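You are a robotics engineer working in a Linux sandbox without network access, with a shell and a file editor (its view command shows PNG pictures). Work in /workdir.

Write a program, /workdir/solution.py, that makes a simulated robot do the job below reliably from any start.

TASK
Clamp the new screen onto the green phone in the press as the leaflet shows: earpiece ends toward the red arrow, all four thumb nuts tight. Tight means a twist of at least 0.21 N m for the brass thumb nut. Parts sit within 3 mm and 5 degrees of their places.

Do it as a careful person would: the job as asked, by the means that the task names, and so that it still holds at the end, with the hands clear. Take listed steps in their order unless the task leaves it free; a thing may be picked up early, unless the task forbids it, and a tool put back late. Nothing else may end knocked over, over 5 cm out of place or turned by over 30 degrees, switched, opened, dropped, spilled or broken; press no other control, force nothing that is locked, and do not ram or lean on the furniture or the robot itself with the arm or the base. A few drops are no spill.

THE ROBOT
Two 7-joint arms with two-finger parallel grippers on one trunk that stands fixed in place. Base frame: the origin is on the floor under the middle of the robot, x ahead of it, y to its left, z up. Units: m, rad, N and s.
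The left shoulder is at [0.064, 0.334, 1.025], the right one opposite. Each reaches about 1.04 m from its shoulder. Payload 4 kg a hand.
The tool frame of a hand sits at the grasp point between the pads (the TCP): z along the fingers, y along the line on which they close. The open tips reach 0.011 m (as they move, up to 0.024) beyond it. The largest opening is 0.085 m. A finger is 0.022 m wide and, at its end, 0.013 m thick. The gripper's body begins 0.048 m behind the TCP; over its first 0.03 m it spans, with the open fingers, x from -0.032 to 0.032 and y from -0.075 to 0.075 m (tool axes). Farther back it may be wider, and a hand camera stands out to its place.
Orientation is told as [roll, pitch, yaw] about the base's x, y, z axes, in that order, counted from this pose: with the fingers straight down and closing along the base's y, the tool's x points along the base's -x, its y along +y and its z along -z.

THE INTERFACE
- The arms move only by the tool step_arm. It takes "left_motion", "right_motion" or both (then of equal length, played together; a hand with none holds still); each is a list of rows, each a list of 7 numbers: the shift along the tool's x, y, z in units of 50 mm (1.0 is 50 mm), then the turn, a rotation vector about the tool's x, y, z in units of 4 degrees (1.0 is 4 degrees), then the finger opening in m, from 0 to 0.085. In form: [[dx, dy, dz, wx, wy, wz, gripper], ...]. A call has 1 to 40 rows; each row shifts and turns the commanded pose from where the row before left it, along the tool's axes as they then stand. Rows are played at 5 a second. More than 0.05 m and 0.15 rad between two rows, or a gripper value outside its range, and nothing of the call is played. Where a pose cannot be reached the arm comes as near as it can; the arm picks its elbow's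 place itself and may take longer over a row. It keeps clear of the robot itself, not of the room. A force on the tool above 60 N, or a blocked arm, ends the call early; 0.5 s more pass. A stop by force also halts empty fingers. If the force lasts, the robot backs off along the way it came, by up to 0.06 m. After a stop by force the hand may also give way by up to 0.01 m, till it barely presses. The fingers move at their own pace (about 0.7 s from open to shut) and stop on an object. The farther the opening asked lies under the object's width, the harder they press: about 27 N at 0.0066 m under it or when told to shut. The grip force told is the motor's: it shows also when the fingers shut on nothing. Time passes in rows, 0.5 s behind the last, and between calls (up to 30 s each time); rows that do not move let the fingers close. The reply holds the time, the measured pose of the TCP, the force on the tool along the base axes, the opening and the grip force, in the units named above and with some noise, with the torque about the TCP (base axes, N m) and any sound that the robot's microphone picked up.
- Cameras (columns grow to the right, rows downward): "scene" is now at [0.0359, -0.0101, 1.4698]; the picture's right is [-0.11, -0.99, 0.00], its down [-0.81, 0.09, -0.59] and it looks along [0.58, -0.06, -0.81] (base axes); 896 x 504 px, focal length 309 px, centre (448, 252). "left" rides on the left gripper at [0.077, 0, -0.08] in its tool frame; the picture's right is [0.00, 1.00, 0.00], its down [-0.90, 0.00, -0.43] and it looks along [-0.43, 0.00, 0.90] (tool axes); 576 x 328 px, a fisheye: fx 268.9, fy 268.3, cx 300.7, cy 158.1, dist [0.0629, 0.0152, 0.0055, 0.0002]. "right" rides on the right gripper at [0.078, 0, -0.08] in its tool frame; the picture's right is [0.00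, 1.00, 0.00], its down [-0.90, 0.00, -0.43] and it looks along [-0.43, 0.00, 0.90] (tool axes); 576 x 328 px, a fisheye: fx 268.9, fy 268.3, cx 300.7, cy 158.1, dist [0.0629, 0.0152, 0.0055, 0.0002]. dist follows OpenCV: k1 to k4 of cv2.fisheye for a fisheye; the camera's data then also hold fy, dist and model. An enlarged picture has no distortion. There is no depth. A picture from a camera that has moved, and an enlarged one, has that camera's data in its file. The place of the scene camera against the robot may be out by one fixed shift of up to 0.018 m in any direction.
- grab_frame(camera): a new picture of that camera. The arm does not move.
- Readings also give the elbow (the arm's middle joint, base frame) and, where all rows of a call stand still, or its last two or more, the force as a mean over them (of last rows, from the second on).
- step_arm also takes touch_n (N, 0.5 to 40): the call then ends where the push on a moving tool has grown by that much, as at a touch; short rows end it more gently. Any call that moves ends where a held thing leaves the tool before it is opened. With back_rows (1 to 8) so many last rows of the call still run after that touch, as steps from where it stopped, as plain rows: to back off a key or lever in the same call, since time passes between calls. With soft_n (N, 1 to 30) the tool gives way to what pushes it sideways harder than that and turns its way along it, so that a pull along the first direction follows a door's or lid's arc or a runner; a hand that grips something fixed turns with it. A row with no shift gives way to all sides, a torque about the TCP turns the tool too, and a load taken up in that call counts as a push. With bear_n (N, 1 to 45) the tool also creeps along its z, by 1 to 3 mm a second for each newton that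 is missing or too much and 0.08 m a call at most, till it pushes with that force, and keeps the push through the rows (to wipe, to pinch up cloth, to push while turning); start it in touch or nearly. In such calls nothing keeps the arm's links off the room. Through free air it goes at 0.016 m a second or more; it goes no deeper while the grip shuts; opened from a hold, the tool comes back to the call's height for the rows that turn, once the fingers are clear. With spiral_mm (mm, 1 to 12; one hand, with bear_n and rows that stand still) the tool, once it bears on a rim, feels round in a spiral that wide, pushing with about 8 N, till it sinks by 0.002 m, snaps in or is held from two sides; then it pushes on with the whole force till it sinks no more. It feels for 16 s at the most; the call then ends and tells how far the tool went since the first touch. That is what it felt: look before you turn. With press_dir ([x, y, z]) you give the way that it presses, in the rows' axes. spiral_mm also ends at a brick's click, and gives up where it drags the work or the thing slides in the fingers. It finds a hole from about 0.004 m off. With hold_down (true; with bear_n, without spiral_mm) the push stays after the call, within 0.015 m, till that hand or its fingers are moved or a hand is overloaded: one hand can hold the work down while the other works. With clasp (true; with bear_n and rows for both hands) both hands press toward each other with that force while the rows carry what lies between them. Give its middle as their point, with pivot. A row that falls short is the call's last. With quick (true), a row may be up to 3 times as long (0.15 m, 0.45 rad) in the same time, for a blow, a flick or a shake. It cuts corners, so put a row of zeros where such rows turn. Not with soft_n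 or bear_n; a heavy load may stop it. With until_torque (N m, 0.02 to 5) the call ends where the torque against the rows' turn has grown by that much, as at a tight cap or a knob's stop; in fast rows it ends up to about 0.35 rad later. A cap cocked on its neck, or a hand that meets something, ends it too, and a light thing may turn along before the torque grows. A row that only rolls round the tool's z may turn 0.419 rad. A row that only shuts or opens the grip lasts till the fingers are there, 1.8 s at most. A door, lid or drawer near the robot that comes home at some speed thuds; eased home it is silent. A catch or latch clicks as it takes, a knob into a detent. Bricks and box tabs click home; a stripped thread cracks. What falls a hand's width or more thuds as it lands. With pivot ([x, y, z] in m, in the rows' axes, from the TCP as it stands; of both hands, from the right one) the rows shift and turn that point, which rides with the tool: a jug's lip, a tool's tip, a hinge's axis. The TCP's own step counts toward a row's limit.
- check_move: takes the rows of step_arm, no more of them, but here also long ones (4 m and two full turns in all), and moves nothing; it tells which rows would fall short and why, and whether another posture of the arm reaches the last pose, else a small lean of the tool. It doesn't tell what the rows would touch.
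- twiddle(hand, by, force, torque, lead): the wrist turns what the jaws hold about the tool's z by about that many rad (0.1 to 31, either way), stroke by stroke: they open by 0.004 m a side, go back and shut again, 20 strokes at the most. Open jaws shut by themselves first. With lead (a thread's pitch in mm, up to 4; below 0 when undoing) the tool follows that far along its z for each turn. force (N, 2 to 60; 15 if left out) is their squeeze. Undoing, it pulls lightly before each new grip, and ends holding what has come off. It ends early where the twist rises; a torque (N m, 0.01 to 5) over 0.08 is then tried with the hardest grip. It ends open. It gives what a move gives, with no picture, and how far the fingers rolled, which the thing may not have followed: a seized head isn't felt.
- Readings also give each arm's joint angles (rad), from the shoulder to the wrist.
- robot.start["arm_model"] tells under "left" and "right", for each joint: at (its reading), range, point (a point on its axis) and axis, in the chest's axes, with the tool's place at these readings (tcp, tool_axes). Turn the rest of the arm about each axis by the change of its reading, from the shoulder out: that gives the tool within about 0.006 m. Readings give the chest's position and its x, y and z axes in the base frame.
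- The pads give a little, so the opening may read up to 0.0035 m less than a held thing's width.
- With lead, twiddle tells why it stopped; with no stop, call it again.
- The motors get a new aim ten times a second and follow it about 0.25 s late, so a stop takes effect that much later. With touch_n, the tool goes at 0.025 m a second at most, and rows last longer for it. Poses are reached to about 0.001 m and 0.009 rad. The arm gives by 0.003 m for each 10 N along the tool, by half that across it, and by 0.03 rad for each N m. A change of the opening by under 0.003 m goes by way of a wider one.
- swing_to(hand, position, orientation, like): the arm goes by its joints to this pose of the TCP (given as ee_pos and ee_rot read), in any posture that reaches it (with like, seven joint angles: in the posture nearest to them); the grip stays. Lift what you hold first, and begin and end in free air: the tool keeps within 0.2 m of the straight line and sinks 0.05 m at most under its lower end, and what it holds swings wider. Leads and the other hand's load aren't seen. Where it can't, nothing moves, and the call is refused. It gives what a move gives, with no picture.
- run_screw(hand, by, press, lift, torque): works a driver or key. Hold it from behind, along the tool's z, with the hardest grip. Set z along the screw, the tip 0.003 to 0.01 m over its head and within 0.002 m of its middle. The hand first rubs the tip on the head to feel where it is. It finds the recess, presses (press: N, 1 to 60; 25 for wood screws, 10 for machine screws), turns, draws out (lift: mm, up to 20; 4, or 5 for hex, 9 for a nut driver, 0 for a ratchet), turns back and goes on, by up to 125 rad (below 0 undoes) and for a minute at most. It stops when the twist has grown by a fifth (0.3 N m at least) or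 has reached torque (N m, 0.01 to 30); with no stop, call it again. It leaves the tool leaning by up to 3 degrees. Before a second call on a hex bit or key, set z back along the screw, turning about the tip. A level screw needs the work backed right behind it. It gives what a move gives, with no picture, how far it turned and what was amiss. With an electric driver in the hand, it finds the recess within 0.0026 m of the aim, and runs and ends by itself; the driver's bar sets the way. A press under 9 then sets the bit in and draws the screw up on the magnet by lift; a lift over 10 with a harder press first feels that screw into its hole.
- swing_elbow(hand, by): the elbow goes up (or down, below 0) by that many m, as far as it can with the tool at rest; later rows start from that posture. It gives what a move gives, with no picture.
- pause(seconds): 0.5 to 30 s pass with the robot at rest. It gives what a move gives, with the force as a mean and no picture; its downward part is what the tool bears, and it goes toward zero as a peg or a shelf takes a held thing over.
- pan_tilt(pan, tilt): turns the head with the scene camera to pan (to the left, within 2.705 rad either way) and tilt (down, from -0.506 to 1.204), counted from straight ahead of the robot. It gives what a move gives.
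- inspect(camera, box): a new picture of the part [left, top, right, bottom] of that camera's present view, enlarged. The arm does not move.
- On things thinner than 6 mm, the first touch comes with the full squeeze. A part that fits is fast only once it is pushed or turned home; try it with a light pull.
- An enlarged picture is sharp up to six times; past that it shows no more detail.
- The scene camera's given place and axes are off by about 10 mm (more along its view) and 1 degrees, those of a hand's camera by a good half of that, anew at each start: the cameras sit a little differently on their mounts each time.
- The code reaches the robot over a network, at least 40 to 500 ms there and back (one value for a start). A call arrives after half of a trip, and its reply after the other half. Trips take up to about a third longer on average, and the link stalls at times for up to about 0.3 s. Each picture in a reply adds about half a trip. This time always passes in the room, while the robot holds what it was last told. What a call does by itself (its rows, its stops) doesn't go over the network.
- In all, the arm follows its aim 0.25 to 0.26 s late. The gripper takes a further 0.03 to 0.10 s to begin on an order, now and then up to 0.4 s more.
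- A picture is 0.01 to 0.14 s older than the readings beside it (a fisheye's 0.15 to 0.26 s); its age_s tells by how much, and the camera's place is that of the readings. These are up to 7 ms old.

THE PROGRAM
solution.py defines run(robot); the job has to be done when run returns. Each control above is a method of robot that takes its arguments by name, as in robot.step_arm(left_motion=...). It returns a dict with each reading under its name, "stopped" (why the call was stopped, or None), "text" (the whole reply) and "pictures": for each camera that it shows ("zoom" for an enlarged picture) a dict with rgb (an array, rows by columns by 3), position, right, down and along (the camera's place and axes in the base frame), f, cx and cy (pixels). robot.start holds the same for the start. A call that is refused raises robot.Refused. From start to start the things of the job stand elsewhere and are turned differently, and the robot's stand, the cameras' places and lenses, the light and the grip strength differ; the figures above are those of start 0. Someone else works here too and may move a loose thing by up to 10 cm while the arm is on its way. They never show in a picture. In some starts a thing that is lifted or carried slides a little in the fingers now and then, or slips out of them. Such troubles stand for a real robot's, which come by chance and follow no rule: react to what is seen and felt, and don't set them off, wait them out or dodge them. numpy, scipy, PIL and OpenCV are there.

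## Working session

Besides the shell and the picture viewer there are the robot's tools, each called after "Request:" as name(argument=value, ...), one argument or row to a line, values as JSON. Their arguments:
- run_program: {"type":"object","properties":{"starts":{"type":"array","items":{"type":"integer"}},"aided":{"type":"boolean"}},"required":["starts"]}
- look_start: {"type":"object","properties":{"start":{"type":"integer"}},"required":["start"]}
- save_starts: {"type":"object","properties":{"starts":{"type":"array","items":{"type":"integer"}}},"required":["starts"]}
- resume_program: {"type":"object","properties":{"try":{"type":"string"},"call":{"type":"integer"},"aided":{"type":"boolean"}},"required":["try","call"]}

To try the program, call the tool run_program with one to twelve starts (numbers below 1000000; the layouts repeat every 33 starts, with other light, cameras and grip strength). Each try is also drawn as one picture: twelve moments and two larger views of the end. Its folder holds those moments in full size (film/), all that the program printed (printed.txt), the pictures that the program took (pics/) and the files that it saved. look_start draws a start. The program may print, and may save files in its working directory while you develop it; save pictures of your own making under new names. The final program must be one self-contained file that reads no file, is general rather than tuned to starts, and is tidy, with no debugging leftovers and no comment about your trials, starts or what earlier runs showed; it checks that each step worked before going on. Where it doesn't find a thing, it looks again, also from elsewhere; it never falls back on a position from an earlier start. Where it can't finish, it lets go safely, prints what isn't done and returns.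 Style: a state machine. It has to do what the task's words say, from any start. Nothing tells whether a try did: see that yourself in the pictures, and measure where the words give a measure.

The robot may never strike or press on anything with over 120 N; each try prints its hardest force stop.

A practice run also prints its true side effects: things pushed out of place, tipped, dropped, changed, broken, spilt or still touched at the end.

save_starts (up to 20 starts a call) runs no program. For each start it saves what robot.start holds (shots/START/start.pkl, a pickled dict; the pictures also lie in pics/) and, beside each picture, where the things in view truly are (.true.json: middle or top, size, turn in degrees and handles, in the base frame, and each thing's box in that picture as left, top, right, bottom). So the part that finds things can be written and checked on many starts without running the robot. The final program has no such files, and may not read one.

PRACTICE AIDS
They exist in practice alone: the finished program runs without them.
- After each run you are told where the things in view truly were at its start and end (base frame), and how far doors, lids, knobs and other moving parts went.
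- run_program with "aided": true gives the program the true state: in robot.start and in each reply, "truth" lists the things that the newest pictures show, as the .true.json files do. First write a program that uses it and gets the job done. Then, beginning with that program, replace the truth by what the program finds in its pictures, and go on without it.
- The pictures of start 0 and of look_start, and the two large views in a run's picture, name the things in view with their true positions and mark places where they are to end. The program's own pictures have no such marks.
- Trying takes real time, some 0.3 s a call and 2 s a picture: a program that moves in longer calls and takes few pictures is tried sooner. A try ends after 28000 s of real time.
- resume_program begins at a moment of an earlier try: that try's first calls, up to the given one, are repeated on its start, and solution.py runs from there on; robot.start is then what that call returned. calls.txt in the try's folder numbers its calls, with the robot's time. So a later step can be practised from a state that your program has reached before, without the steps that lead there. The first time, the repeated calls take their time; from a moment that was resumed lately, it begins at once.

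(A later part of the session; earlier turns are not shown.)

```bash
cd /workdir; ls; ls dev; wc -l dev/*.py solution.py; cat dev/build.sh; cat dev/70_job.py
```

```text
__pycache__
dev
old
pics
runs
shots
solution.py
start0
10_geom.py
20_view.py
30_fit.py
35_kinds.py
40_survey.py
45_bench.py
50_arm.py
55_plan.py
70_job.py
_resume.py
_stop.py
build.sh
cal12.pkl
cal8.pkl
debug.py
lib.py
m_dims.py
m_map.py
m_parts.py
m_parts2.py
m_press.py
m_press2.py
m_rack.py
m_tab.py
mont.py
resume.py
t_cal.py
t_cal2.py
t_collect.py
t_detect.py
t_nut.py
t_plan.py
t_plate.py
t_survey.py
x_bear.py
x_nut.py
x_scr.py
x_tol.py
    81 dev/10_geom.py
   101 dev/20_view.py
   172 dev/30_fit.py
   141 dev/35_kinds.py
   137 dev/40_survey.py
   124 dev/45_bench.py
   191 dev/50_arm.py
   200 dev/55_plan.py
   434 dev/70_job.py
     2 dev/_resume.py
     1 dev/_stop.py
   130 dev/debug.py
    19 dev/lib.py
    78 dev/m_dims.py
    12 dev/m_map.py
    30 dev/m_parts.py
    44 dev/m_parts2.py
    35 dev/m_press.py
    19 dev/m_press2.py
    21 dev/m_rack.py
    16 dev/m_tab.py
    12 dev/mont.py
     7 dev/resume.py
    11 dev/t_cal.py
    23 dev/t_cal2.py
    21 dev/t_collect.py
    19 dev/t_detect.py
    13 dev/t_nut.py
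    23 dev/t_plan.py
    24 dev/t_plate.py
    30 dev/t_survey.py
    19 dev/x_bear.py
    18 dev/x_nut.py
    33 dev/x_scr.py
    34 dev/x_tol.py
  1712 solution.py
  3987 total
#!/bin/sh
cd /workdir/dev; cat [0-9][0-9]_*.py $@ > ../solution.py; cd ..; python3 -m py_compile solution.py && wc -l solution.py

# ---------------------------------------------------------------- the job

BENCH_GUESS = 0.74          # only for aiming the first pictures; the true height is felt
TOUCH = 4.0                 # N
THREAD_LEAD = 1.25 * MM
SNUG, TIGHT = 0.10, 0.28    # N m: as each nut is run down, and in the crosswise round that follows
PLAY = {PAD: 2.0 * MM, PHONE: 2.0 * MM, SCREEN: 0.9 * MM, PLATE: 2.2 * MM, NUT: 1.5 * MM}   # off its seat, at most
PATIENCE = 14               # tries at one step of the leaflet
ELSEWHERE = [(0.0, 0.0), (0.07, 0.09), (-0.06, -0.03), (0.0, 0.17)]     # shifts of the overviews, in turn


class Setback(Exception):
    """A step did not work out."""


def require(condition, complaint):
    if not condition:
        raise Setback(complaint)


class Job:
    """The state machine. Each state is a method that does one step, checks it, and returns the next state.

    get_ready > measure_up > choose > approach > take > carry > lower > let_go > check > choose ...
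    A nut goes from lower by start_nut to turn_nut; a part that has no room for the fingers goes by slide.
    Any setback leads to recover > survey > choose; the end, good or bad, is finish.
    """

    def __init__(self, robot):
        self.robot = robot
        self.right, self.left = Arm(robot, "right"), Arm(robot, "left")
        self.arm = self.right
        self.bench = None
        self.part = self.grasp = None       # what is being worked on, and how
        self.in_hand = self.source = None   # a held part's pose in the tool frame, and where the tool took it
        self.tries = self.surveys = 0

    def run(self):
        state = self.get_ready
        while state:
            try:
                state = state()
            except (Setback, self.robot.Refused) as setback:
                print(f"{state.__name__}: {setback}")
                self.tries += 1
                state = self.recover if self.tries < PATIENCE else self.finish

    # ------------------------------------------------------------ moving

    def travel(self, goal, then=()):
        """Takes the working hand through the air to the goal, by the first way that is clear."""
        arm, bench = self.arm, self.bench
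        load = self.in_hand.to_outer(Thing(self.part.kind, Pose()).footprint()) if self.in_hand else np.zeros((0, 3))
        relief = Relief(bench, without=[self.part] if self.in_hand else [])
        middle = bench.press.pose.p + (-0.04, 0.28 * (arm is self.left), 0.17)
        high = [pose.shifted(0.05 * UP) for pose in (arm.aim, goal)]
        hubs = [Pose(middle, facing(pose.yaw + 180)) for pose in (arm.aim, goal)]
        for stops in ([], high, hubs[:1], hubs[1:], hubs, [high[0], *hubs, high[1]]):
            postures = [arm.chain.posture([stop], bench.wall) for stop in stops]
            postures.append(arm.chain.posture([goal, *then], bench.wall))
            if (all(posture is not None for posture in postures)
                    and way_is_clear(arm, [arm.joints, *postures], load, relief, bench.wall)):
                for stop, posture in zip([*stops, goal], postures):
                    require(arm.swing(stop, posture), f"stopped on the way: {arm.reply['stopped']}")
                return
        raise Setback("no clear way")

    def rise(self):
        """Lifts the fingers, and what they hold, straight up to where they travel. Tells whether they got there."""
        arm, level = self.arm, self.bench.level if self.bench else BENCH_GUESS
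        points = finger_points(arm.opening)
        if self.in_hand:
            points = np.vstack([points, self.in_hand.to_outer(Thing(self.part.kind, Pose()).hull())])
        lift = level + CRUISE - arm.aim.to_outer(points)[:, 2].min()
        return lift < 2 * MM or arm.move(arm.aim.shifted(lift * UP), pace=0.005, touch_n=15)

    def parking(self, arm):
        return Pose([0.34, 0.36 if arm is self.left else -0.28, 1.08], facing(180))

    def switch_to(self, arm):
        if arm is not self.arm:
            self.travel(self.parking(self.arm))
            self.arm = arm
        if arm is self.left and not arm.eye.known:
            self.learn_left_eye()

    def holding(self):
        return self.in_hand is not None and abs(self.arm.width + MM - self.part.kind.hold.width) < 4 * MM

    def unload(self):
        """Sets down what is still held, where it came from if it can get there, and lifts the hand clear."""
        arm = self.arm
        if self.holding() and self.rise():
            try:
                self.travel(self.source.shifted(CRUISE * UP), then=[self.source])
            except Setback as setback:
                print(f"putting the {self.part.kind.name} down where it is: {setback}")
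            arm.move(arm.aim.shifted(-0.15 * UP), pace=0.004, touch_n=TOUCH)
        if self.in_hand:
            arm.grip(self.part.kind.hold.width + 0.008)
        self.in_hand = None
        self.rise()

    # ------------------------------------------------------------ looking

    def overview(self, x, y):
        R = facing(180, 12)
        goal = Pose(np.array([x, y, BENCH_GUESS + 0.43]) - R @ LENS.p, R)
        if self.right.eye.known:
            self.travel(goal)
        else:
            require(self.arm.swing(goal), "cannot get over the bench")
        return self.arm.enlarge([105, 0, 495, 170])

    def overviews(self):
        self.switch_to(self.right)
        self.arm.grip(0.004)
        x, y = self.bench.press.pose.p[:2] + ELSEWHERE[self.surveys % len(ELSEWHERE)]
        return [self.overview(min(x - 0.03, 0.63), y + side) for side in (0.26, 0.06, -0.14)]

    def views_of(self, fixture, distance, stances):
        views, centre = [], fixture.pose.to_outer([0, 0, fixture.kind.blocks[0, 4]])
        for stance in stances:
            if self.arm.swing(viewpoint(centre, distance, facing(*stance), -0.12)):
                views.append(self.arm.look(fixture.hull(5 * MM)))
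        require(views, f"cannot look at the {fixture.kind.name}")
        return views

    def learn_left_eye(self):
        """Finds how the left camera sits and shows colours, by the rack that the right one has measured."""
        rack = self.bench.rack
        require(rack, "the rack is not in sight")
        self.arm.grip(0.004)
        balance(self.overview(rack.pose.p[0] - 0.08, rack.pose.p[1] + 0.10), self.bench.level)
        rack.pin()
        views = self.views_of(rack, 0.30, [(270, -5, 0), (0, -5, 10), (320, -15, 0)])
        require(calibrate(rack, views), "the pictures of the rack disagree")
        self.arm.eye.known = True

    def sight(self, expected, others=()):
        """Looks closely at the part, and at the press if that is near. Returns where the tool truly is."""
        part, press = self.part, self.bench.press
        part.expect(expected, shift=0.005, lift=0.003, lean=0.05)
        near = np.linalg.norm((expected.p - press.pose.p)[:2]) < 0.08
        view = self.arm.look(np.vstack([part.hull(8 * MM), *[press.hull()] * int(near)]))
        locate(part, view, others)
        require(part.match > (0.4 if part.kind is PLATE else 0.6), f"the {part.kind.name} is not where it should be")
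        if near:
            seen = view.tool.inverse() @ part.pose
            press.covers = [part] if part.kind is not PLATE else []
            fit([press], [view], CLOSE_FIT[1:])
            press.covers = []
            view.slack *= press.match > 0.45
            part.pose = view.tool.nudged(view.slack) @ seen
        return view.tool.nudged(view.slack)

    def sight_load(self):
        """Sees how the part sits in the fingers. Returns where the tool truly is."""
        require(self.holding(), f"the {self.part.kind.name} has left the fingers")
        tips = Pose([0, 0, tip_reach(self.arm.width)])
        swung = [self.arm.aim @ tips @ Pose(R=turn("y", angle)) @ tips.inverse() @ self.in_hand for angle in (-10, 10)]
        tool = self.sight(self.arm.aim @ self.in_hand, swung)
        self.in_hand = tool.inverse() @ self.part.pose
        return tool

    # ------------------------------------------------------------ the states: finding things

    def get_ready(self):
        """Puts the left arm aside and finds the press."""
        require(self.left.swing(self.parking(self.left)), "cannot put the left arm aside")
        self.right.grip(0.004)
        view = self.overview(*np.add((0.50, -0.20), ELSEWHERE[self.tries % len(ELSEWHERE)]))
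        balance(view, BENCH_GUESS)
        _, pose = likely_places(PRESS, colour_classes([view], BENCH_GUESS), BENCH_GUESS, 1)[0]
        either_way = [fixture_in(view, PRESS, Pose(pose.p, pose.R @ turn("z", yaw))) for yaw in (0, 180)]
        press = max(either_way, key=lambda press: press.match)
        require(press.match > 0.55, "the press is not in sight")
        press.expect(Pose(press.pose.p, turn("z", press.pose.yaw)), lift=0.02)
        self.bench = Bench(press)
        return self.measure_up

    def measure_up(self):
        """Measures the press and the camera's mount together, feels the bench's height, and finds the parts."""
        arm, bench, press = self.arm, self.bench, self.bench.press
        wide = self.overviews()
        close = self.views_of(press, 0.23, [(340, 12, 0), (260, 5, 12), (100, 5, 12), (180, 20, 0)])
        require(calibrate(press, close), "the pictures of the press disagree")
        fit([press], close + wide, CLOSE_FIT[2:], loose_mount=True)
        bench.survey(wide)

        spots = Relief(bench).flat_spots(0.025, 0.025)
        spot = spots[np.linalg.norm(spots - press.pose.p, axis=1).argmin()]
        tool = Pose(spot + (tip_reach(arm.width) + 0.004) * UP, facing(180))
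        self.travel(tool.shifted(0.05 * UP))
        felt = []
        for _ in range(3):
            arm.move(tool.shifted(0.003 * UP), touch_n=TOUCH)
            require(not arm.move(tool.shifted(-0.012 * UP), pace=0.002, touch_n=3), "nothing is under the fingers")
            felt.append(arm.measured.p[2] - tip_reach(arm.width) - spot[2])
        self.rise()
        require(abs(np.mean(felt)) < 0.004, "the bench is not where it looked to be")
        press.expect(press.pose.shifted(np.mean(felt) * UP), lift=0.0001)
        fit([press], close + wide, CLOSE_FIT[2:], loose_mount=True)
        press.pin()
        arm.eye.known = True
        bench.rack = None
        bench.survey(wide)
        return self.choose

    def survey(self):
        """Finds the loose parts anew."""
        views = self.overviews()
        self.bench.survey(views)
        return self.choose

    def choose(self):
        """Decides what to move next, and how."""
        bench, arms = self.bench, [self.right, self.left]
        self.tries += 1
        if self.tries > PATIENCE:
            return self.finish
        if len(bench.stack) == len(LEAFLET_ORDER):
            self.part = next((part for part in bench.stack if part.kind is NUT and part.twist < TIGHT), None)
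            return self.revisit if self.part else self.finish

        kind, seat = LEAFLET_ORDER[len(bench.stack)], bench.seat()
        parts = sorted((part for part in bench.loose if part.kind is kind),
                       key=lambda part: (len(bench.in_the_way(part)), np.linalg.norm(part.pose.p - seat.p)))
        if not parts:
            self.surveys += 1
            raise Setback(f"the {kind.name} is not in sight")
        self.part = parts[0]
        off = self.part.offset_from(seat)
        if not self.part.inspected and np.linalg.norm(off[:2]) < 6 * MM and abs(off[5]) < 0.1:
            return self.revisit

        seats = [(Pose(seat.p, seat.R @ turn("z", yaw)), 0) for yaw in np.arange(0, 360, kind.alike or 90)]
        blocking = bench.in_the_way(parts[0])
        tasks = [(part, spare_places(part, bench) + ([] if blocking else seats)) for part in blocking or parts]
        for plan in (plan_grasp, plan_making_room):
            for self.part, goals in tasks:
                self.grasp = plan(arms, self.part, goals, bench)
                if self.grasp:
                    return self.approach
        self.surveys += 1
        raise Setback(f"no way to take the {self.part.kind.name}")

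    # ------------------------------------------------------------ the states: moving a part

    def approach(self):
        """Brings the fingers over the part, and makes sure of where it lies."""
        part, bench, planned = self.part, self.bench, self.grasp
        self.switch_to(planned.arm)
        self.arm.grip(planned.opening)
        self.travel(planned.hover(part.pose, bench.level), then=[planned.at(part.pose)])
        believed = part.pose
        self.sight(believed)
        if np.linalg.norm(part.pose.p - believed.p) > 0.006:
            return self.choose
        if planned.slides:
            return self.slide
        self.grasp = plan_grasp([self.arm], part, [(planned.goal, 0)], bench)
        if not self.grasp:
            return self.choose
        if np.linalg.norm(spin_between(self.grasp.at(part.pose).R, self.arm.aim.R)) > 0.5:
            self.travel(self.grasp.hover(part.pose, bench.level), then=[self.grasp.at(part.pose)])
        return self.take

    def take(self):
        """Grips the part and lifts it."""
        arm, part = self.arm, self.part
        self.source, across = self.grasp.at(part.pose), part.pose.R[:, 2]
        arm.opening = self.grasp.opening
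        require(arm.move(self.grasp.hover(part.pose, self.bench.level), rest=0), f"stopped over the {part.kind.name}")
        arm.move(self.source.shifted(0.014 * across), self.source, pace=0.005, touch_n=TOUCH)
        require((arm.aim.p - self.source.p) @ across < 2 * MM, f"the fingers met something by the {part.kind.name}")
        arm.grip(part.kind.hold.width - 0.009)
        self.in_hand = self.grasp.tool.inverse()
        require(self.holding(), f"the {part.kind.name} is not between the fingers")
        require(self.rise(), f"the {part.kind.name} did not come up")
        self.sight_load()
        return self.carry

    def carry(self):
        """Takes the part over its goal."""
        goal, level = self.grasp.goal, self.bench.level
        tool = goal @ self.in_hand.inverse()
        self.travel(tool.shifted((level + CRUISE - goal.p[2]) * UP), then=onward(self.part.kind, tool, goal, level))
        return self.lower

    def lower(self):
        """Lines the part up by sight just over its goal, lowers it till it touches, and looks whether it is in."""
        arm, part, goal = self.arm, self.part, self.grasp.goal
        relief = Relief(self.bench, without=[part])
        rim = relief.under(Thing(part.kind, goal).footprint(margin=0.004, spacing=0.002)).max()
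        poised = (rim + 0.003 - goal.p[2]) * UP
        seating = np.linalg.norm(goal.p - self.bench.seat().p) < MM
        lowered, drift = False, np.zeros(6)
        for attempt in range(12):
            tool = self.sight_load()
            off, wanted = goal.step_to(part.pose), goal @ self.in_hand.inverse()
            aside = np.linalg.norm(off[:2]) + 0.5 * part.kind.half[0] * abs(off[5])
            propped = max(relief.depth(wanted.to_outer(finger_points(arm.width))), 0)
            require(propped < 6 * MM, f"the {part.kind.name} sits badly in the fingers")
            slack = (0.06 * attempt if seating else 3) * MM
            if lowered and off[2] < propped + 2.5 * MM and aside < PLAY[part.kind] + slack:
                return self.start_nut if seating and part.kind is NUT else self.let_go
            if not lowered:
                drift = 0.7 * tool.step_to(arm.aim)
            wanted = wanted.nudged(drift)
            lowered = (not lowered and aside < 0.7 * MM + slack and np.linalg.norm(off[3:5]) < 0.02
                       and (off[2] < poised[2] + 2 * MM or not seating))
            if lowered:
                arm.move(wanted.shifted(-0.003 * UP), pace=0.003, touch_n=3)
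            else:
                raised = arm.aim.shifted(max(poised[2] - off[2], 0) * UP)
                level = wanted.shifted(max(poised[2], off[2]) * UP)
                arm.move(*[raised, level] * int(abs(off[2] - poised[2]) > 2 * MM), wanted.shifted(poised),
                         pace=0.005, touch_n=8)
        raise Setback(f"the {part.kind.name} will not go in")

    def let_go(self):
        """Opens the fingers and lifts them clear."""
        self.arm.grip(self.part.kind.hold.width + 0.007)
        self.in_hand, self.part.pose = None, self.grasp.goal
        require(self.rise(), "the fingers are caught")
        return self.check

    def slide(self):
        """Draws the part along under the finger tips."""
        arm, part = self.arm, self.part
        start, shift = self.grasp.at(part.pose), (self.grasp.goal.p - part.pose.p) * (1, 1, 0)
        arm.opening = self.grasp.opening
        require(arm.move(self.grasp.hover(part.pose, self.bench.level), rest=3), f"stopped over the {part.kind.name}")
        touched = not arm.move(start.shifted(0.008 * UP), start.shifted(-0.005 * UP), pace=0.004, touch_n=2)
        require(touched and arm.aim.p[2] < start.p[2] + 4 * MM, f"the fingers missed the {part.kind.name}")
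        arm.bear(*[arm.aim] * 3, arm.aim.shifted(shift), force=4)
        require(self.rise(), "the fingers are caught")
        part.pose = part.pose.shifted(shift)
        return self.check

    def revisit(self):
        """Brings the right hand over a part that is in the press already."""
        self.switch_to(self.right)
        self.arm.grip(self.part.kind.hold.width + 0.014)
        height = self.bench.level + CRUISE + 0.012 + tip_reach(self.arm.opening)
        self.travel(Pose([*self.part.pose.p[:2], height], facing(180)))
        return self.turn_nut if self.part.kind is NUT else self.check

    def check(self):
        """Sees where the part has come to lie. One that is nearly in its seat is nudged home."""
        bench, part, seat = self.bench, self.part, self.bench.seat()
        self.sight(part.pose)
        part.inspected = True
        off = part.offset_from(seat)
        aside, askew = np.linalg.norm(off[:2]), abs(off[5])
        if part.kind is not LEAFLET_ORDER[len(bench.stack)] or part.kind is NUT or aside > 5 * MM or askew > 0.06:
            return self.choose
        high, tilted = (1.1 * MM, 0.016) if part.kind is SCREEN else (2 * MM, 0.025)
        if aside < PLAY[part.kind] + 0.3 * MM and abs(off[2]) < high and np.linalg.norm(off[3:5]) < tilted:
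            part.pose = Pose([*part.pose.p[:2], seat.p[2]], turn("z", part.pose.yaw))
            return self.advance()
        self.tries += 1
        home = -unit(off[:3] * (1, 1, 0)) * (aside + 1.5 * MM)
        self.grasp = part.kind is SCREEN and self.tries < PATIENCE and plan_slide([self.arm], part, home, bench)
        return self.slide if self.grasp else self.choose

    def advance(self):
        if self.part in self.bench.loose:
            self.bench.loose.remove(self.part)
            self.bench.stack.append(self.part)
        self.tries = 0
        return self.choose

    # ------------------------------------------------------------ the states: the nuts

    def start_nut(self):
        """Gives the nut half a turn while pressing on it, and tries with a light pull whether the thread has it."""
        arm, stud = self.arm, self.grasp.goal
        arm.bear(*half_turn(arm.aim, stud.p), force=4)
        if arm.move(arm.aim.shifted(0.008 * UP), pace=0.002, touch_n=9):
            self.tries += 1
            require(self.tries < PATIENCE, "the nut does not take on its thread")
            return self.carry if self.rise() else self.recover
        require(self.holding(), "the nut has left the fingers")
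        arm.grip(NUT.hold.width + 0.014)
        self.in_hand, self.part.pose = None, stud.shifted(-2 * MM * UP)
        return self.turn_nut

    def turn_nut(self):
        """Turns the nut until it is seen down on the plate and has taken the twist that is due."""
        arm, nut, press = self.arm, self.part, self.bench.press.pose
        due = TIGHT if nut in self.bench.stack else SNUG
        stud = press.to_outer([*STUDS[np.linalg.norm(STUDS - press.to_inner(nut.pose.p)[:2], axis=1).argmin()], NUT_SEAT])
        nut.inspected = True
        for _ in range(7):
            tool = self.sight(Pose([*stud[:2], nut.pose.p[2]]))
            require(np.linalg.norm((nut.pose.p - stud)[:2]) < 2.5 * MM and nut.pose.tilt < 6, "the nut is not on its stud")
            to_go = np.clip(nut.pose.p[2] - stud[2], 0, STUD_TOP - NUT_SEAT)
            if to_go < 2 * MM and nut.twist >= due:
                require(self.rise(), "the fingers are caught")
                return self.advance()
            centred = Pose(stud + (to_go + 4 * MM + tip_reach(NUT.hold.width)) * UP, facing(arm.aim.yaw + 180))
            centred = centred.shifted(0.7 * (arm.aim.p - tool.p))
            above = centred.shifted(max(arm.aim.p[2] - centred.p[2], 0) * UP)
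            require(arm.move(above, centred, pace=0.005, touch_n=8), "the fingers met something by the nut")
            nut.twist = arm.twiddle(min(31, 4 + 2 * np.pi * to_go / THREAD_LEAD), THREAD_LEAD, due)
            nut.pose = Pose(stud + max(to_go + arm.aim.p[2] - centred.p[2], 0) * UP)
        raise Setback("the nut will not go tight")

    # ------------------------------------------------------------ the states: setbacks and the end

    def recover(self):
        """Gets the hand empty and clear, to look at everything afresh."""
        self.unload()
        return self.survey if self.right.eye.known else self.get_ready

    def finish(self):
        """Takes the hand away and says what is left undone."""
        try:
            self.unload()
            if self.right.eye.known:
                self.travel(self.parking(self.arm))
        except (Setback, self.robot.Refused) as setback:
            print(f"finish: {setback}")
        stack = self.bench.stack if self.bench else []
        undone = [f"a {kind.name} is not in place" for kind in LEAFLET_ORDER[len(stack):]]
        undone += ["a nut is not tight" for part in stack if part.kind is NUT and part.twist < TIGHT]
        print("Not done: " + ", ".join(undone) if undone else "Done: the press is loaded and its four nuts are tight.")


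def run(robot):
    Job(robot).run()
```

```bash
cd /workdir; cat dev/10_geom.py dev/20_view.py dev/30_fit.py
```

```text
"""Loads the screen press in the leaflet's order (pad, phone, screen, pad, plate) and tightens its four nuts.

Things are found by fitting their known outlines to enlarged pictures from the hand cameras.
The work itself is the state machine `Job` at the end of the file.
"""
import re

import cv2
import numpy as np
from scipy.optimize import least_squares
from scipy.spatial.transform import Rotation

MM = 0.001
UP = np.array([0.0, 0.0, 1.0])
DOWNWARD = np.diag([-1.0, 1.0, -1.0])


# ---------------------------------------------------------------- geometry

def unit(v):
    return v / np.linalg.norm(v, axis=-1, keepdims=True)


def turn(axis, degrees):
    return Rotation.from_euler(axis, degrees, degrees=True).as_matrix()


def spin(vector):
    return Rotation.from_rotvec(vector).as_matrix()


def spin_between(a, b):
    """The rotation vector (base axes) that takes the axes a to the axes b."""
    return Rotation.from_matrix(b @ a.T).as_rotvec()


def degrees_between(a, b):
    return float(np.degrees(np.arccos(np.clip(unit(a) @ unit(b), -1, 1))))


def wrap(degrees):
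    return (degrees + 180.0) % 360.0 - 180.0


class Pose:
    """A rigid frame: its origin p and its axes, the columns of R."""

    def __init__(self, p=(0, 0, 0), R=None):
        self.p = np.array(p, float)
        self.R = np.eye(3) if R is None else np.array(R, float)

    def __matmul__(self, other):
        return Pose(self.p + self.R @ other.p, self.R @ other.R)

    def inverse(self):
        return Pose(-self.R.T @ self.p, self.R.T)

    def to_outer(self, points):
        return np.asarray(points) @ self.R.T + self.p

    def to_inner(self, points):
        return (np.asarray(points) - self.p) @ self.R

    def shifted(self, by):
        return Pose(self.p + by, self.R)

    def nudged(self, step):
        """Shifted by step[:3] and turned about its own origin by step[3:] (outer axes)."""
        return Pose(self.p + step[:3], spin(step[3:]) @ self.R)

    def step_to(self, other):
        return np.r_[other.p - self.p, spin_between(self.R, other.R)]

    @property
    def yaw(self):
        return float(np.degrees(np.arctan2(self.R[1, 0], self.R[0, 0])))

    @property
    def tilt(self):
        return float(np.degrees(np.arccos(min(1.0, abs(self.R[2, 2])))))


# ---------------------------------------------------------------- pictures

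LENS_R = Rotation.from_euler("xyz", [-25.5, 0, 90], degrees=True).as_matrix()
LENS = Pose([0.0775, 0.0, -0.080], LENS_R)      # a hand camera in its tool frame, as told
BENCH_COLOUR = np.array([150.0, 136.0, 98.0])   # pictures are balanced to this bench colour

CHANNELS = {
    "light": (0.33, 0.34, 0.33),
    "red": (1.0, -1.0, 0.0),
    "blue": (-1.0, 0.0, 1.0),
    "green": (-1.0, 1.0, 0.0),
    "warm": (0.7, 0.3, -1.0),
}


def tip_reach(opening):
    """How far the finger tips stand out beyond the TCP at this opening."""
    return 0.011 + np.sqrt(0.0575 ** 2 - (opening / 2 - 0.0057) ** 2) - 0.04405


def corners(x, y, z):
    return np.array([[a, b, c] for a in x for b in y for c in z], float)


class Eye:
    """What is learnt about one hand camera: its true mount and its colour gains."""

    def __init__(self):
        self.mount = LENS
        self.gain = np.ones(3)
        self.known = False


class View:
    """An enlarged (pinhole) picture and the tool pose from which it was taken."""

    def __init__(self, picture, tool, eye, opening):
        self.rgb = picture["rgb"]
        self.f = float(picture["f"])
        self.centre = np.array([picture["cx"], picture["cy"]], float) - 0.5
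        self.tool, self.eye, self.opening = tool, eye, opening
        self.slack = np.zeros(6)
        self._channels = {}

    @property
    def camera(self):
        return self.tool.nudged(self.slack) @ self.eye.mount

    def project(self, points):
        inner = self.camera.to_inner(points)
        return self.centre + self.f * inner[..., :2] / np.maximum(inner[..., 2:], 0.005)

    def colours(self):
        return self.rgb.astype(np.float32) * self.eye.gain.astype(np.float32)

    def channel(self, name):
        if name not in self._channels:
            plain = self.colours() @ np.array(CHANNELS[name], np.float32)
            self._channels[name] = cv2.GaussianBlur(plain, (0, 0), 0.9)
        return self._channels[name]

    def slopes(self, name, border):
        """The channel's gradient, with strong edges counting no more than clear ones, in a blank border."""
        if (name, border) not in self._channels:
            smooth = cv2.GaussianBlur(self.channel(name), (0, 0), 1.5)
            slopes = np.dstack([cv2.Sobel(smooth, cv2.CV_32F, 1, 0), cv2.Sobel(smooth, cv2.CV_32F, 0, 1)]) / 8
            slopes *= self.clear()[..., None] / (np.linalg.norm(slopes, axis=2, keepdims=True) + FAINTEST_EDGE[name])
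            self._channels[name, border] = np.pad(slopes, ((border, border), (border, border), (0, 0)))
        return self._channels[name, border]

    def on_level(self, pixel, z):
        camera = self.camera
        ray = camera.R @ np.r_[(pixel - self.centre) / self.f, 1.0]
        return camera.p + ray * (z - camera.p[2]) / ray[2]

    def clear(self, covers=()):
        """1 where the picture is hidden neither by the gripper nor by these sets of points."""
        half, tip = self.opening / 2, tip_reach(self.opening)
        blocks = [corners((-0.04, 0.04), (-0.06, 0.06), (-0.075, -0.044))]
        for side in (-1, 1):
            blocks.append(corners((-0.0125, 0.0125), (side * (half - 0.0015), side * (half + 0.016)),
                                  (tip - 0.04, tip + 0.0015)))
            blocks.append(corners((-0.021, 0.021), (side * (half - 0.004), side * (half + 0.038)),
                                  (-0.07, tip - 0.037)))
        mask, tool = np.ones(self.rgb.shape[:2], np.uint8), self.tool.nudged(self.slack)
        for block in [*map(tool.to_outer, blocks), *covers]:
            outline = np.clip(self.project(block), -5000, 5000)
            cv2.fillConvexPoly(mask, cv2.convexHull(outline.astype(np.int32)), 0)
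        return mask

    def shows(self, points):
        pixels = self.project(points).astype(np.float32).reshape(1, -1, 2)
        return cv2.remap(self.clear(), pixels, None, cv2.INTER_NEAREST)[0] > 0

    def from_above(self, grid):
        """The colours seen at a grid of points, and where they are seen at all."""
        pixels = self.project(grid).astype(np.float32)
        return (cv2.remap(self.colours(), pixels, None, cv2.INTER_LINEAR),
                cv2.remap(self.clear(), pixels, None, cv2.INTER_NEAREST) > 0)


# ---------------------------------------------------------------- fitting outlines to pictures

class Outline:
    """Points along one contour of a thing, with the way out of it at each.

    The contour encloses more (sign 1) or less (sign -1) of a colour channel than lies round it.
    With `wall`, it is the top rim of a side that deep, whose foot is the edge seen where the side shows.
    A `fine` contour is too small to be looked for from far off; a `rough` one strays that far from its line.
    """

    def __init__(self, points, outward, channel, sign, wall=0.0, fine=False, rough=0.0):
        self.points, self.outward = np.array(points, float), np.array(outward, float)
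        self.channel, self.sign, self.wall, self.fine, self.rough = channel, sign, wall, fine, rough

    def seen_from(self, place):
        facing_us = np.sum((place - self.points) * self.outward, axis=1) > 0
        return self.points - np.outer(facing_us * self.wall, UP)


def polygon(vertices, z, margin, spacing=4 * MM):
    """Points on the sides of an anticlockwise polygon, leaving out its corners."""
    points, outward = [], []
    for a, b in zip(np.array(vertices), np.roll(vertices, -1, axis=0)):
        length, along = np.linalg.norm(b - a), unit(b - a)
        for s in np.linspace(margin, length - margin, max(3, round(length / spacing))):
            points.append([*(a + s * along), z])
            outward.append([along[1], -along[0], 0])
    return points, outward


def rectangle(half_x, half_y, z, margin, centre=(0, 0), spacing=4 * MM):
    signs = np.array([(1, 1), (-1, 1), (-1, -1), (1, -1)])
    return polygon(signs * (half_x, half_y) + centre, z, margin, spacing)


def circles(centres, radius, z, count=14):
    angles = np.arange(count) * 2 * np.pi / count
    ring = np.c_[np.cos(angles), np.sin(angles), np.zeros(count)]
    return np.vstack([radius * ring + (x, y, z) for x, y in centres]), np.vstack([ring] * len(centres))


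def edge_normals(view, pose, outline):
    """The contour's points in the base frame, their pixels, the picture's normals there and pixels per metre."""
    world = pose.to_outer(outline.seen_from(pose.to_inner(view.camera.p)))
    outward = outline.outward @ pose.R.T
    pixels = view.project(world)
    tangent = view.project(world + 1e-4 * np.cross(pose.R[:, 2], outward)) - pixels
    normals = unit(np.c_[tangent[:, 1], -tangent[:, 0]] + 1e-12)
    normals *= np.sign(np.sum(normals * (view.project(world + 1e-4 * outward) - pixels), axis=1, keepdims=True))
    return world, pixels, normals, view.f / np.maximum(view.camera.to_inner(world)[:, 2], 0.01)


def find_edges(view, pose, outline, reach, clear):
    """Where the picture has the contour's edge, within `reach` of where the pose puts it."""
    world, pixels, normals, scale = edge_normals(view, pose, outline)
    span = max(2.5, reach * np.median(scale))
    blur = 1.2 + outline.rough * np.median(scale)
    steps = np.arange(-np.ceil(span) - 1, np.ceil(span) + 1.1, 0.5)
    lines = (pixels[:, None] + steps[:, None] * normals[:, None]).astype(np.float32)
    values = cv2.remap(view.channel(outline.channel), lines, None, cv2.INTER_CUBIC)
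    shown = cv2.remap(clear, lines, None, cv2.INTER_NEAREST) > 0
    drop = outline.sign * (values[:, :-2] - values[:, 2:])
    peaks = (drop[:, 1:-1] >= drop[:, :-2]) & (drop[:, 1:-1] > drop[:, 2:]) & shown[:, :-4] & shown[:, 4:]
    merit = peaks * np.maximum(drop[:, 1:-1], 0) * (1 - 0.5 * (steps[2:-2] / (span + 1)) ** 2)
    best, each = merit.argmax(axis=1), np.arange(len(world))
    before, at, after = drop[each, best], drop[each, best + 1], drop[each, best + 2]
    offsets = steps[best + 2] + 0.25 * (before - after) / np.minimum(before - 2 * at + after, -1e-6)
    visible = shown[:, len(steps) // 2]
    found = visible & (merit[each, best] > 0) & (at > FAINTEST_EDGE[outline.channel])
    return world, normals, offsets, span, blur, found, visible


def fit(things, views, reaches, loose_views=True, loose_mount=False):
    """Moves the things (and a little the views, and the camera's mount) till their outlines lie on the edges seen.

    Each thing's `match` becomes the share of its visible outline that lies on an edge.
    """
    eye = views[0].eye
    size = 6 * (len(things) + len(views) + 1)
    for reach in reaches:
        normal, pull = np.zeros((size, size)), np.zeros(size)
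        for t, thing in enumerate(things):
            counts = np.zeros((len(views), 2))
            for v, view in enumerate(views):
                camera, tool = view.camera, view.tool.nudged(view.slack)
                slots = np.r_[6 * t:6 * t + 6, 6 * (len(things) + v):6 * (len(things) + v) + 6, size - 6:size]
                clear = view.clear([cover.hull(1.5 * MM) for cover in thing.covers])
                for outline in thing.outlines:
                    if outline.fine and reach > 3 * MM:
                        continue
                    world, normals, offsets, span, blur, found, visible = find_edges(view, thing.pose, outline, reach, clear)
                    counts[v] += np.sum(found & (np.abs(offsets) < blur)), visible.sum()
                    world, normals, offsets = world[found], normals[found], offsets[found]
                    inner = camera.to_inner(world)
                    slope = np.c_[normals, -np.sum(normals * inner[:, :2], axis=1) / inner[:, 2]]
                    slope = (slope * view.f / inner[:, 2:]) @ camera.R.T
                    rows = np.c_[slope, np.cross(world - thing.pose.p, slope),
                                 -slope, -np.cross(world - tool.p, slope),
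                                 -slope @ tool.R, -np.cross(world - camera.p, slope) @ tool.R]
                    width = span * (0.6 if reach > 3 * MM else 0.3) + blur - 1.2
                    weights = 1 / (1 + (offsets / width) ** 2) ** 2 / width ** 2
                    normal[np.ix_(slots, slots)] += rows.T @ (rows * weights[:, None])
                    pull[slots] += rows.T @ (weights * offsets)
            thing.matches = counts[:, 0] / np.maximum(counts[:, 1], 20)
            thing.match = counts[:, 0].sum() / max(counts[:, 1].sum(), 20)
        doubts = [thing.doubt for thing in things] + [VIEW_DOUBT if loose_views else FIXED] * len(views)
        doubts.append(MOUNT_DOUBT if loose_mount else FIXED)
        strayed = [thing.expected.step_to(thing.pose) for thing in things]
        strayed += [view.slack * loose_views for view in views] + [LENS.step_to(eye.mount) * loose_mount]
        stiffness = np.concatenate(doubts) ** -2.0
        step = np.linalg.solve(normal + np.diag(stiffness), pull - stiffness * np.concatenate(strayed)).reshape(-1, 6)
        for thing, change in zip(things, step):
            thing.pose = thing.pose.nudged(change)
        for view, change in zip(views, step[len(things):]):
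            view.slack = view.slack + change
        eye.mount = eye.mount.nudged(step[-1])


def edge_support(view, pose, outlines, radius):
    """For each shift of the picture up to `radius` pixels, how much of the outlines would lie on edges."""
    support = np.zeros((2 * radius + 1, 2 * radius + 1), np.float32)
    for outline in outlines:
        slopes = view.slopes(outline.channel, radius)
        _, pixels, normals, _ = edge_normals(view, pose, outline)
        for (u, v), normal in zip(np.round(pixels).astype(int), -outline.sign * normals):
            if 0 <= u < view.rgb.shape[1] and 0 <= v < view.rgb.shape[0]:
                support += slopes[v:v + 2 * radius + 1, u:u + 2 * radius + 1] @ normal.astype(np.float32)
    return support


def search(thing, view, within, lifts=(0.0,), yaws=(0.0,)):
    """Puts the thing at the level shift, lift (along the line of sight) and yaw that suit the picture best."""
    camera = view.camera
    depth = camera.to_inner(thing.pose.p)[2]
    radius = int(within * view.f / depth)
    sight = unit(camera.p - thing.pose.p)
    best = (-np.inf, thing.pose)
    for lift in lifts:
        for yaw in yaws:
            pose = Pose(thing.pose.p + lift * sight, turn("z", yaw) @ thing.pose.R)
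            support = edge_support(view, pose, thing.outlines, radius)
            v, u = np.unravel_index(support.argmax(), support.shape)
            if support[v, u] > best[0]:
                pixel = view.project(pose.p) + (u - radius, v - radius)
                best = (support[v, u], Pose(view.on_level(pixel, pose.p[2]), pose.R))
    thing.pose = best[1]
    return best[0]


def locate(thing, view, others=()):
    """Fits the thing to a close picture where it is expected; failing that, round there and round other poses."""
    start = thing.expected
    fit([thing], [view], CLOSE_FIT, loose_views=False)
    best = (thing.match + 0.1, thing.match, thing.pose)
    for pose in [start, *others]:
        if best[1] > 0.8:
            break
        thing.pose = pose
        search(thing, view, 20 * MM, lifts=np.array([-5, 0, 5]) * MM, yaws=(-6, 0, 6) if thing.kind.alike else (0,))
        thing.expected = thing.pose
        fit([thing], [view], CLOSE_FIT, loose_views=False)
        if thing.match > best[0]:
            best = (thing.match, thing.match, thing.pose)
    _, thing.match, thing.pose = best


CLOSE_FIT = np.array([5, 4, 3, 3, 2, 1.5, 1, 1]) * MM
FAINTEST_EDGE = {"light": 3.0, "red": 3.0, "blue": 3.0, "green": 2.5, "warm": 1.5}
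FIXED = np.full(6, 1e-8)
VIEW_DOUBT = np.array([0.35 * MM] * 3 + [0.0008] * 3)
MOUNT_DOUBT = np.array([5 * MM, 5 * MM, 9 * MM] + [0.012] * 3)
```

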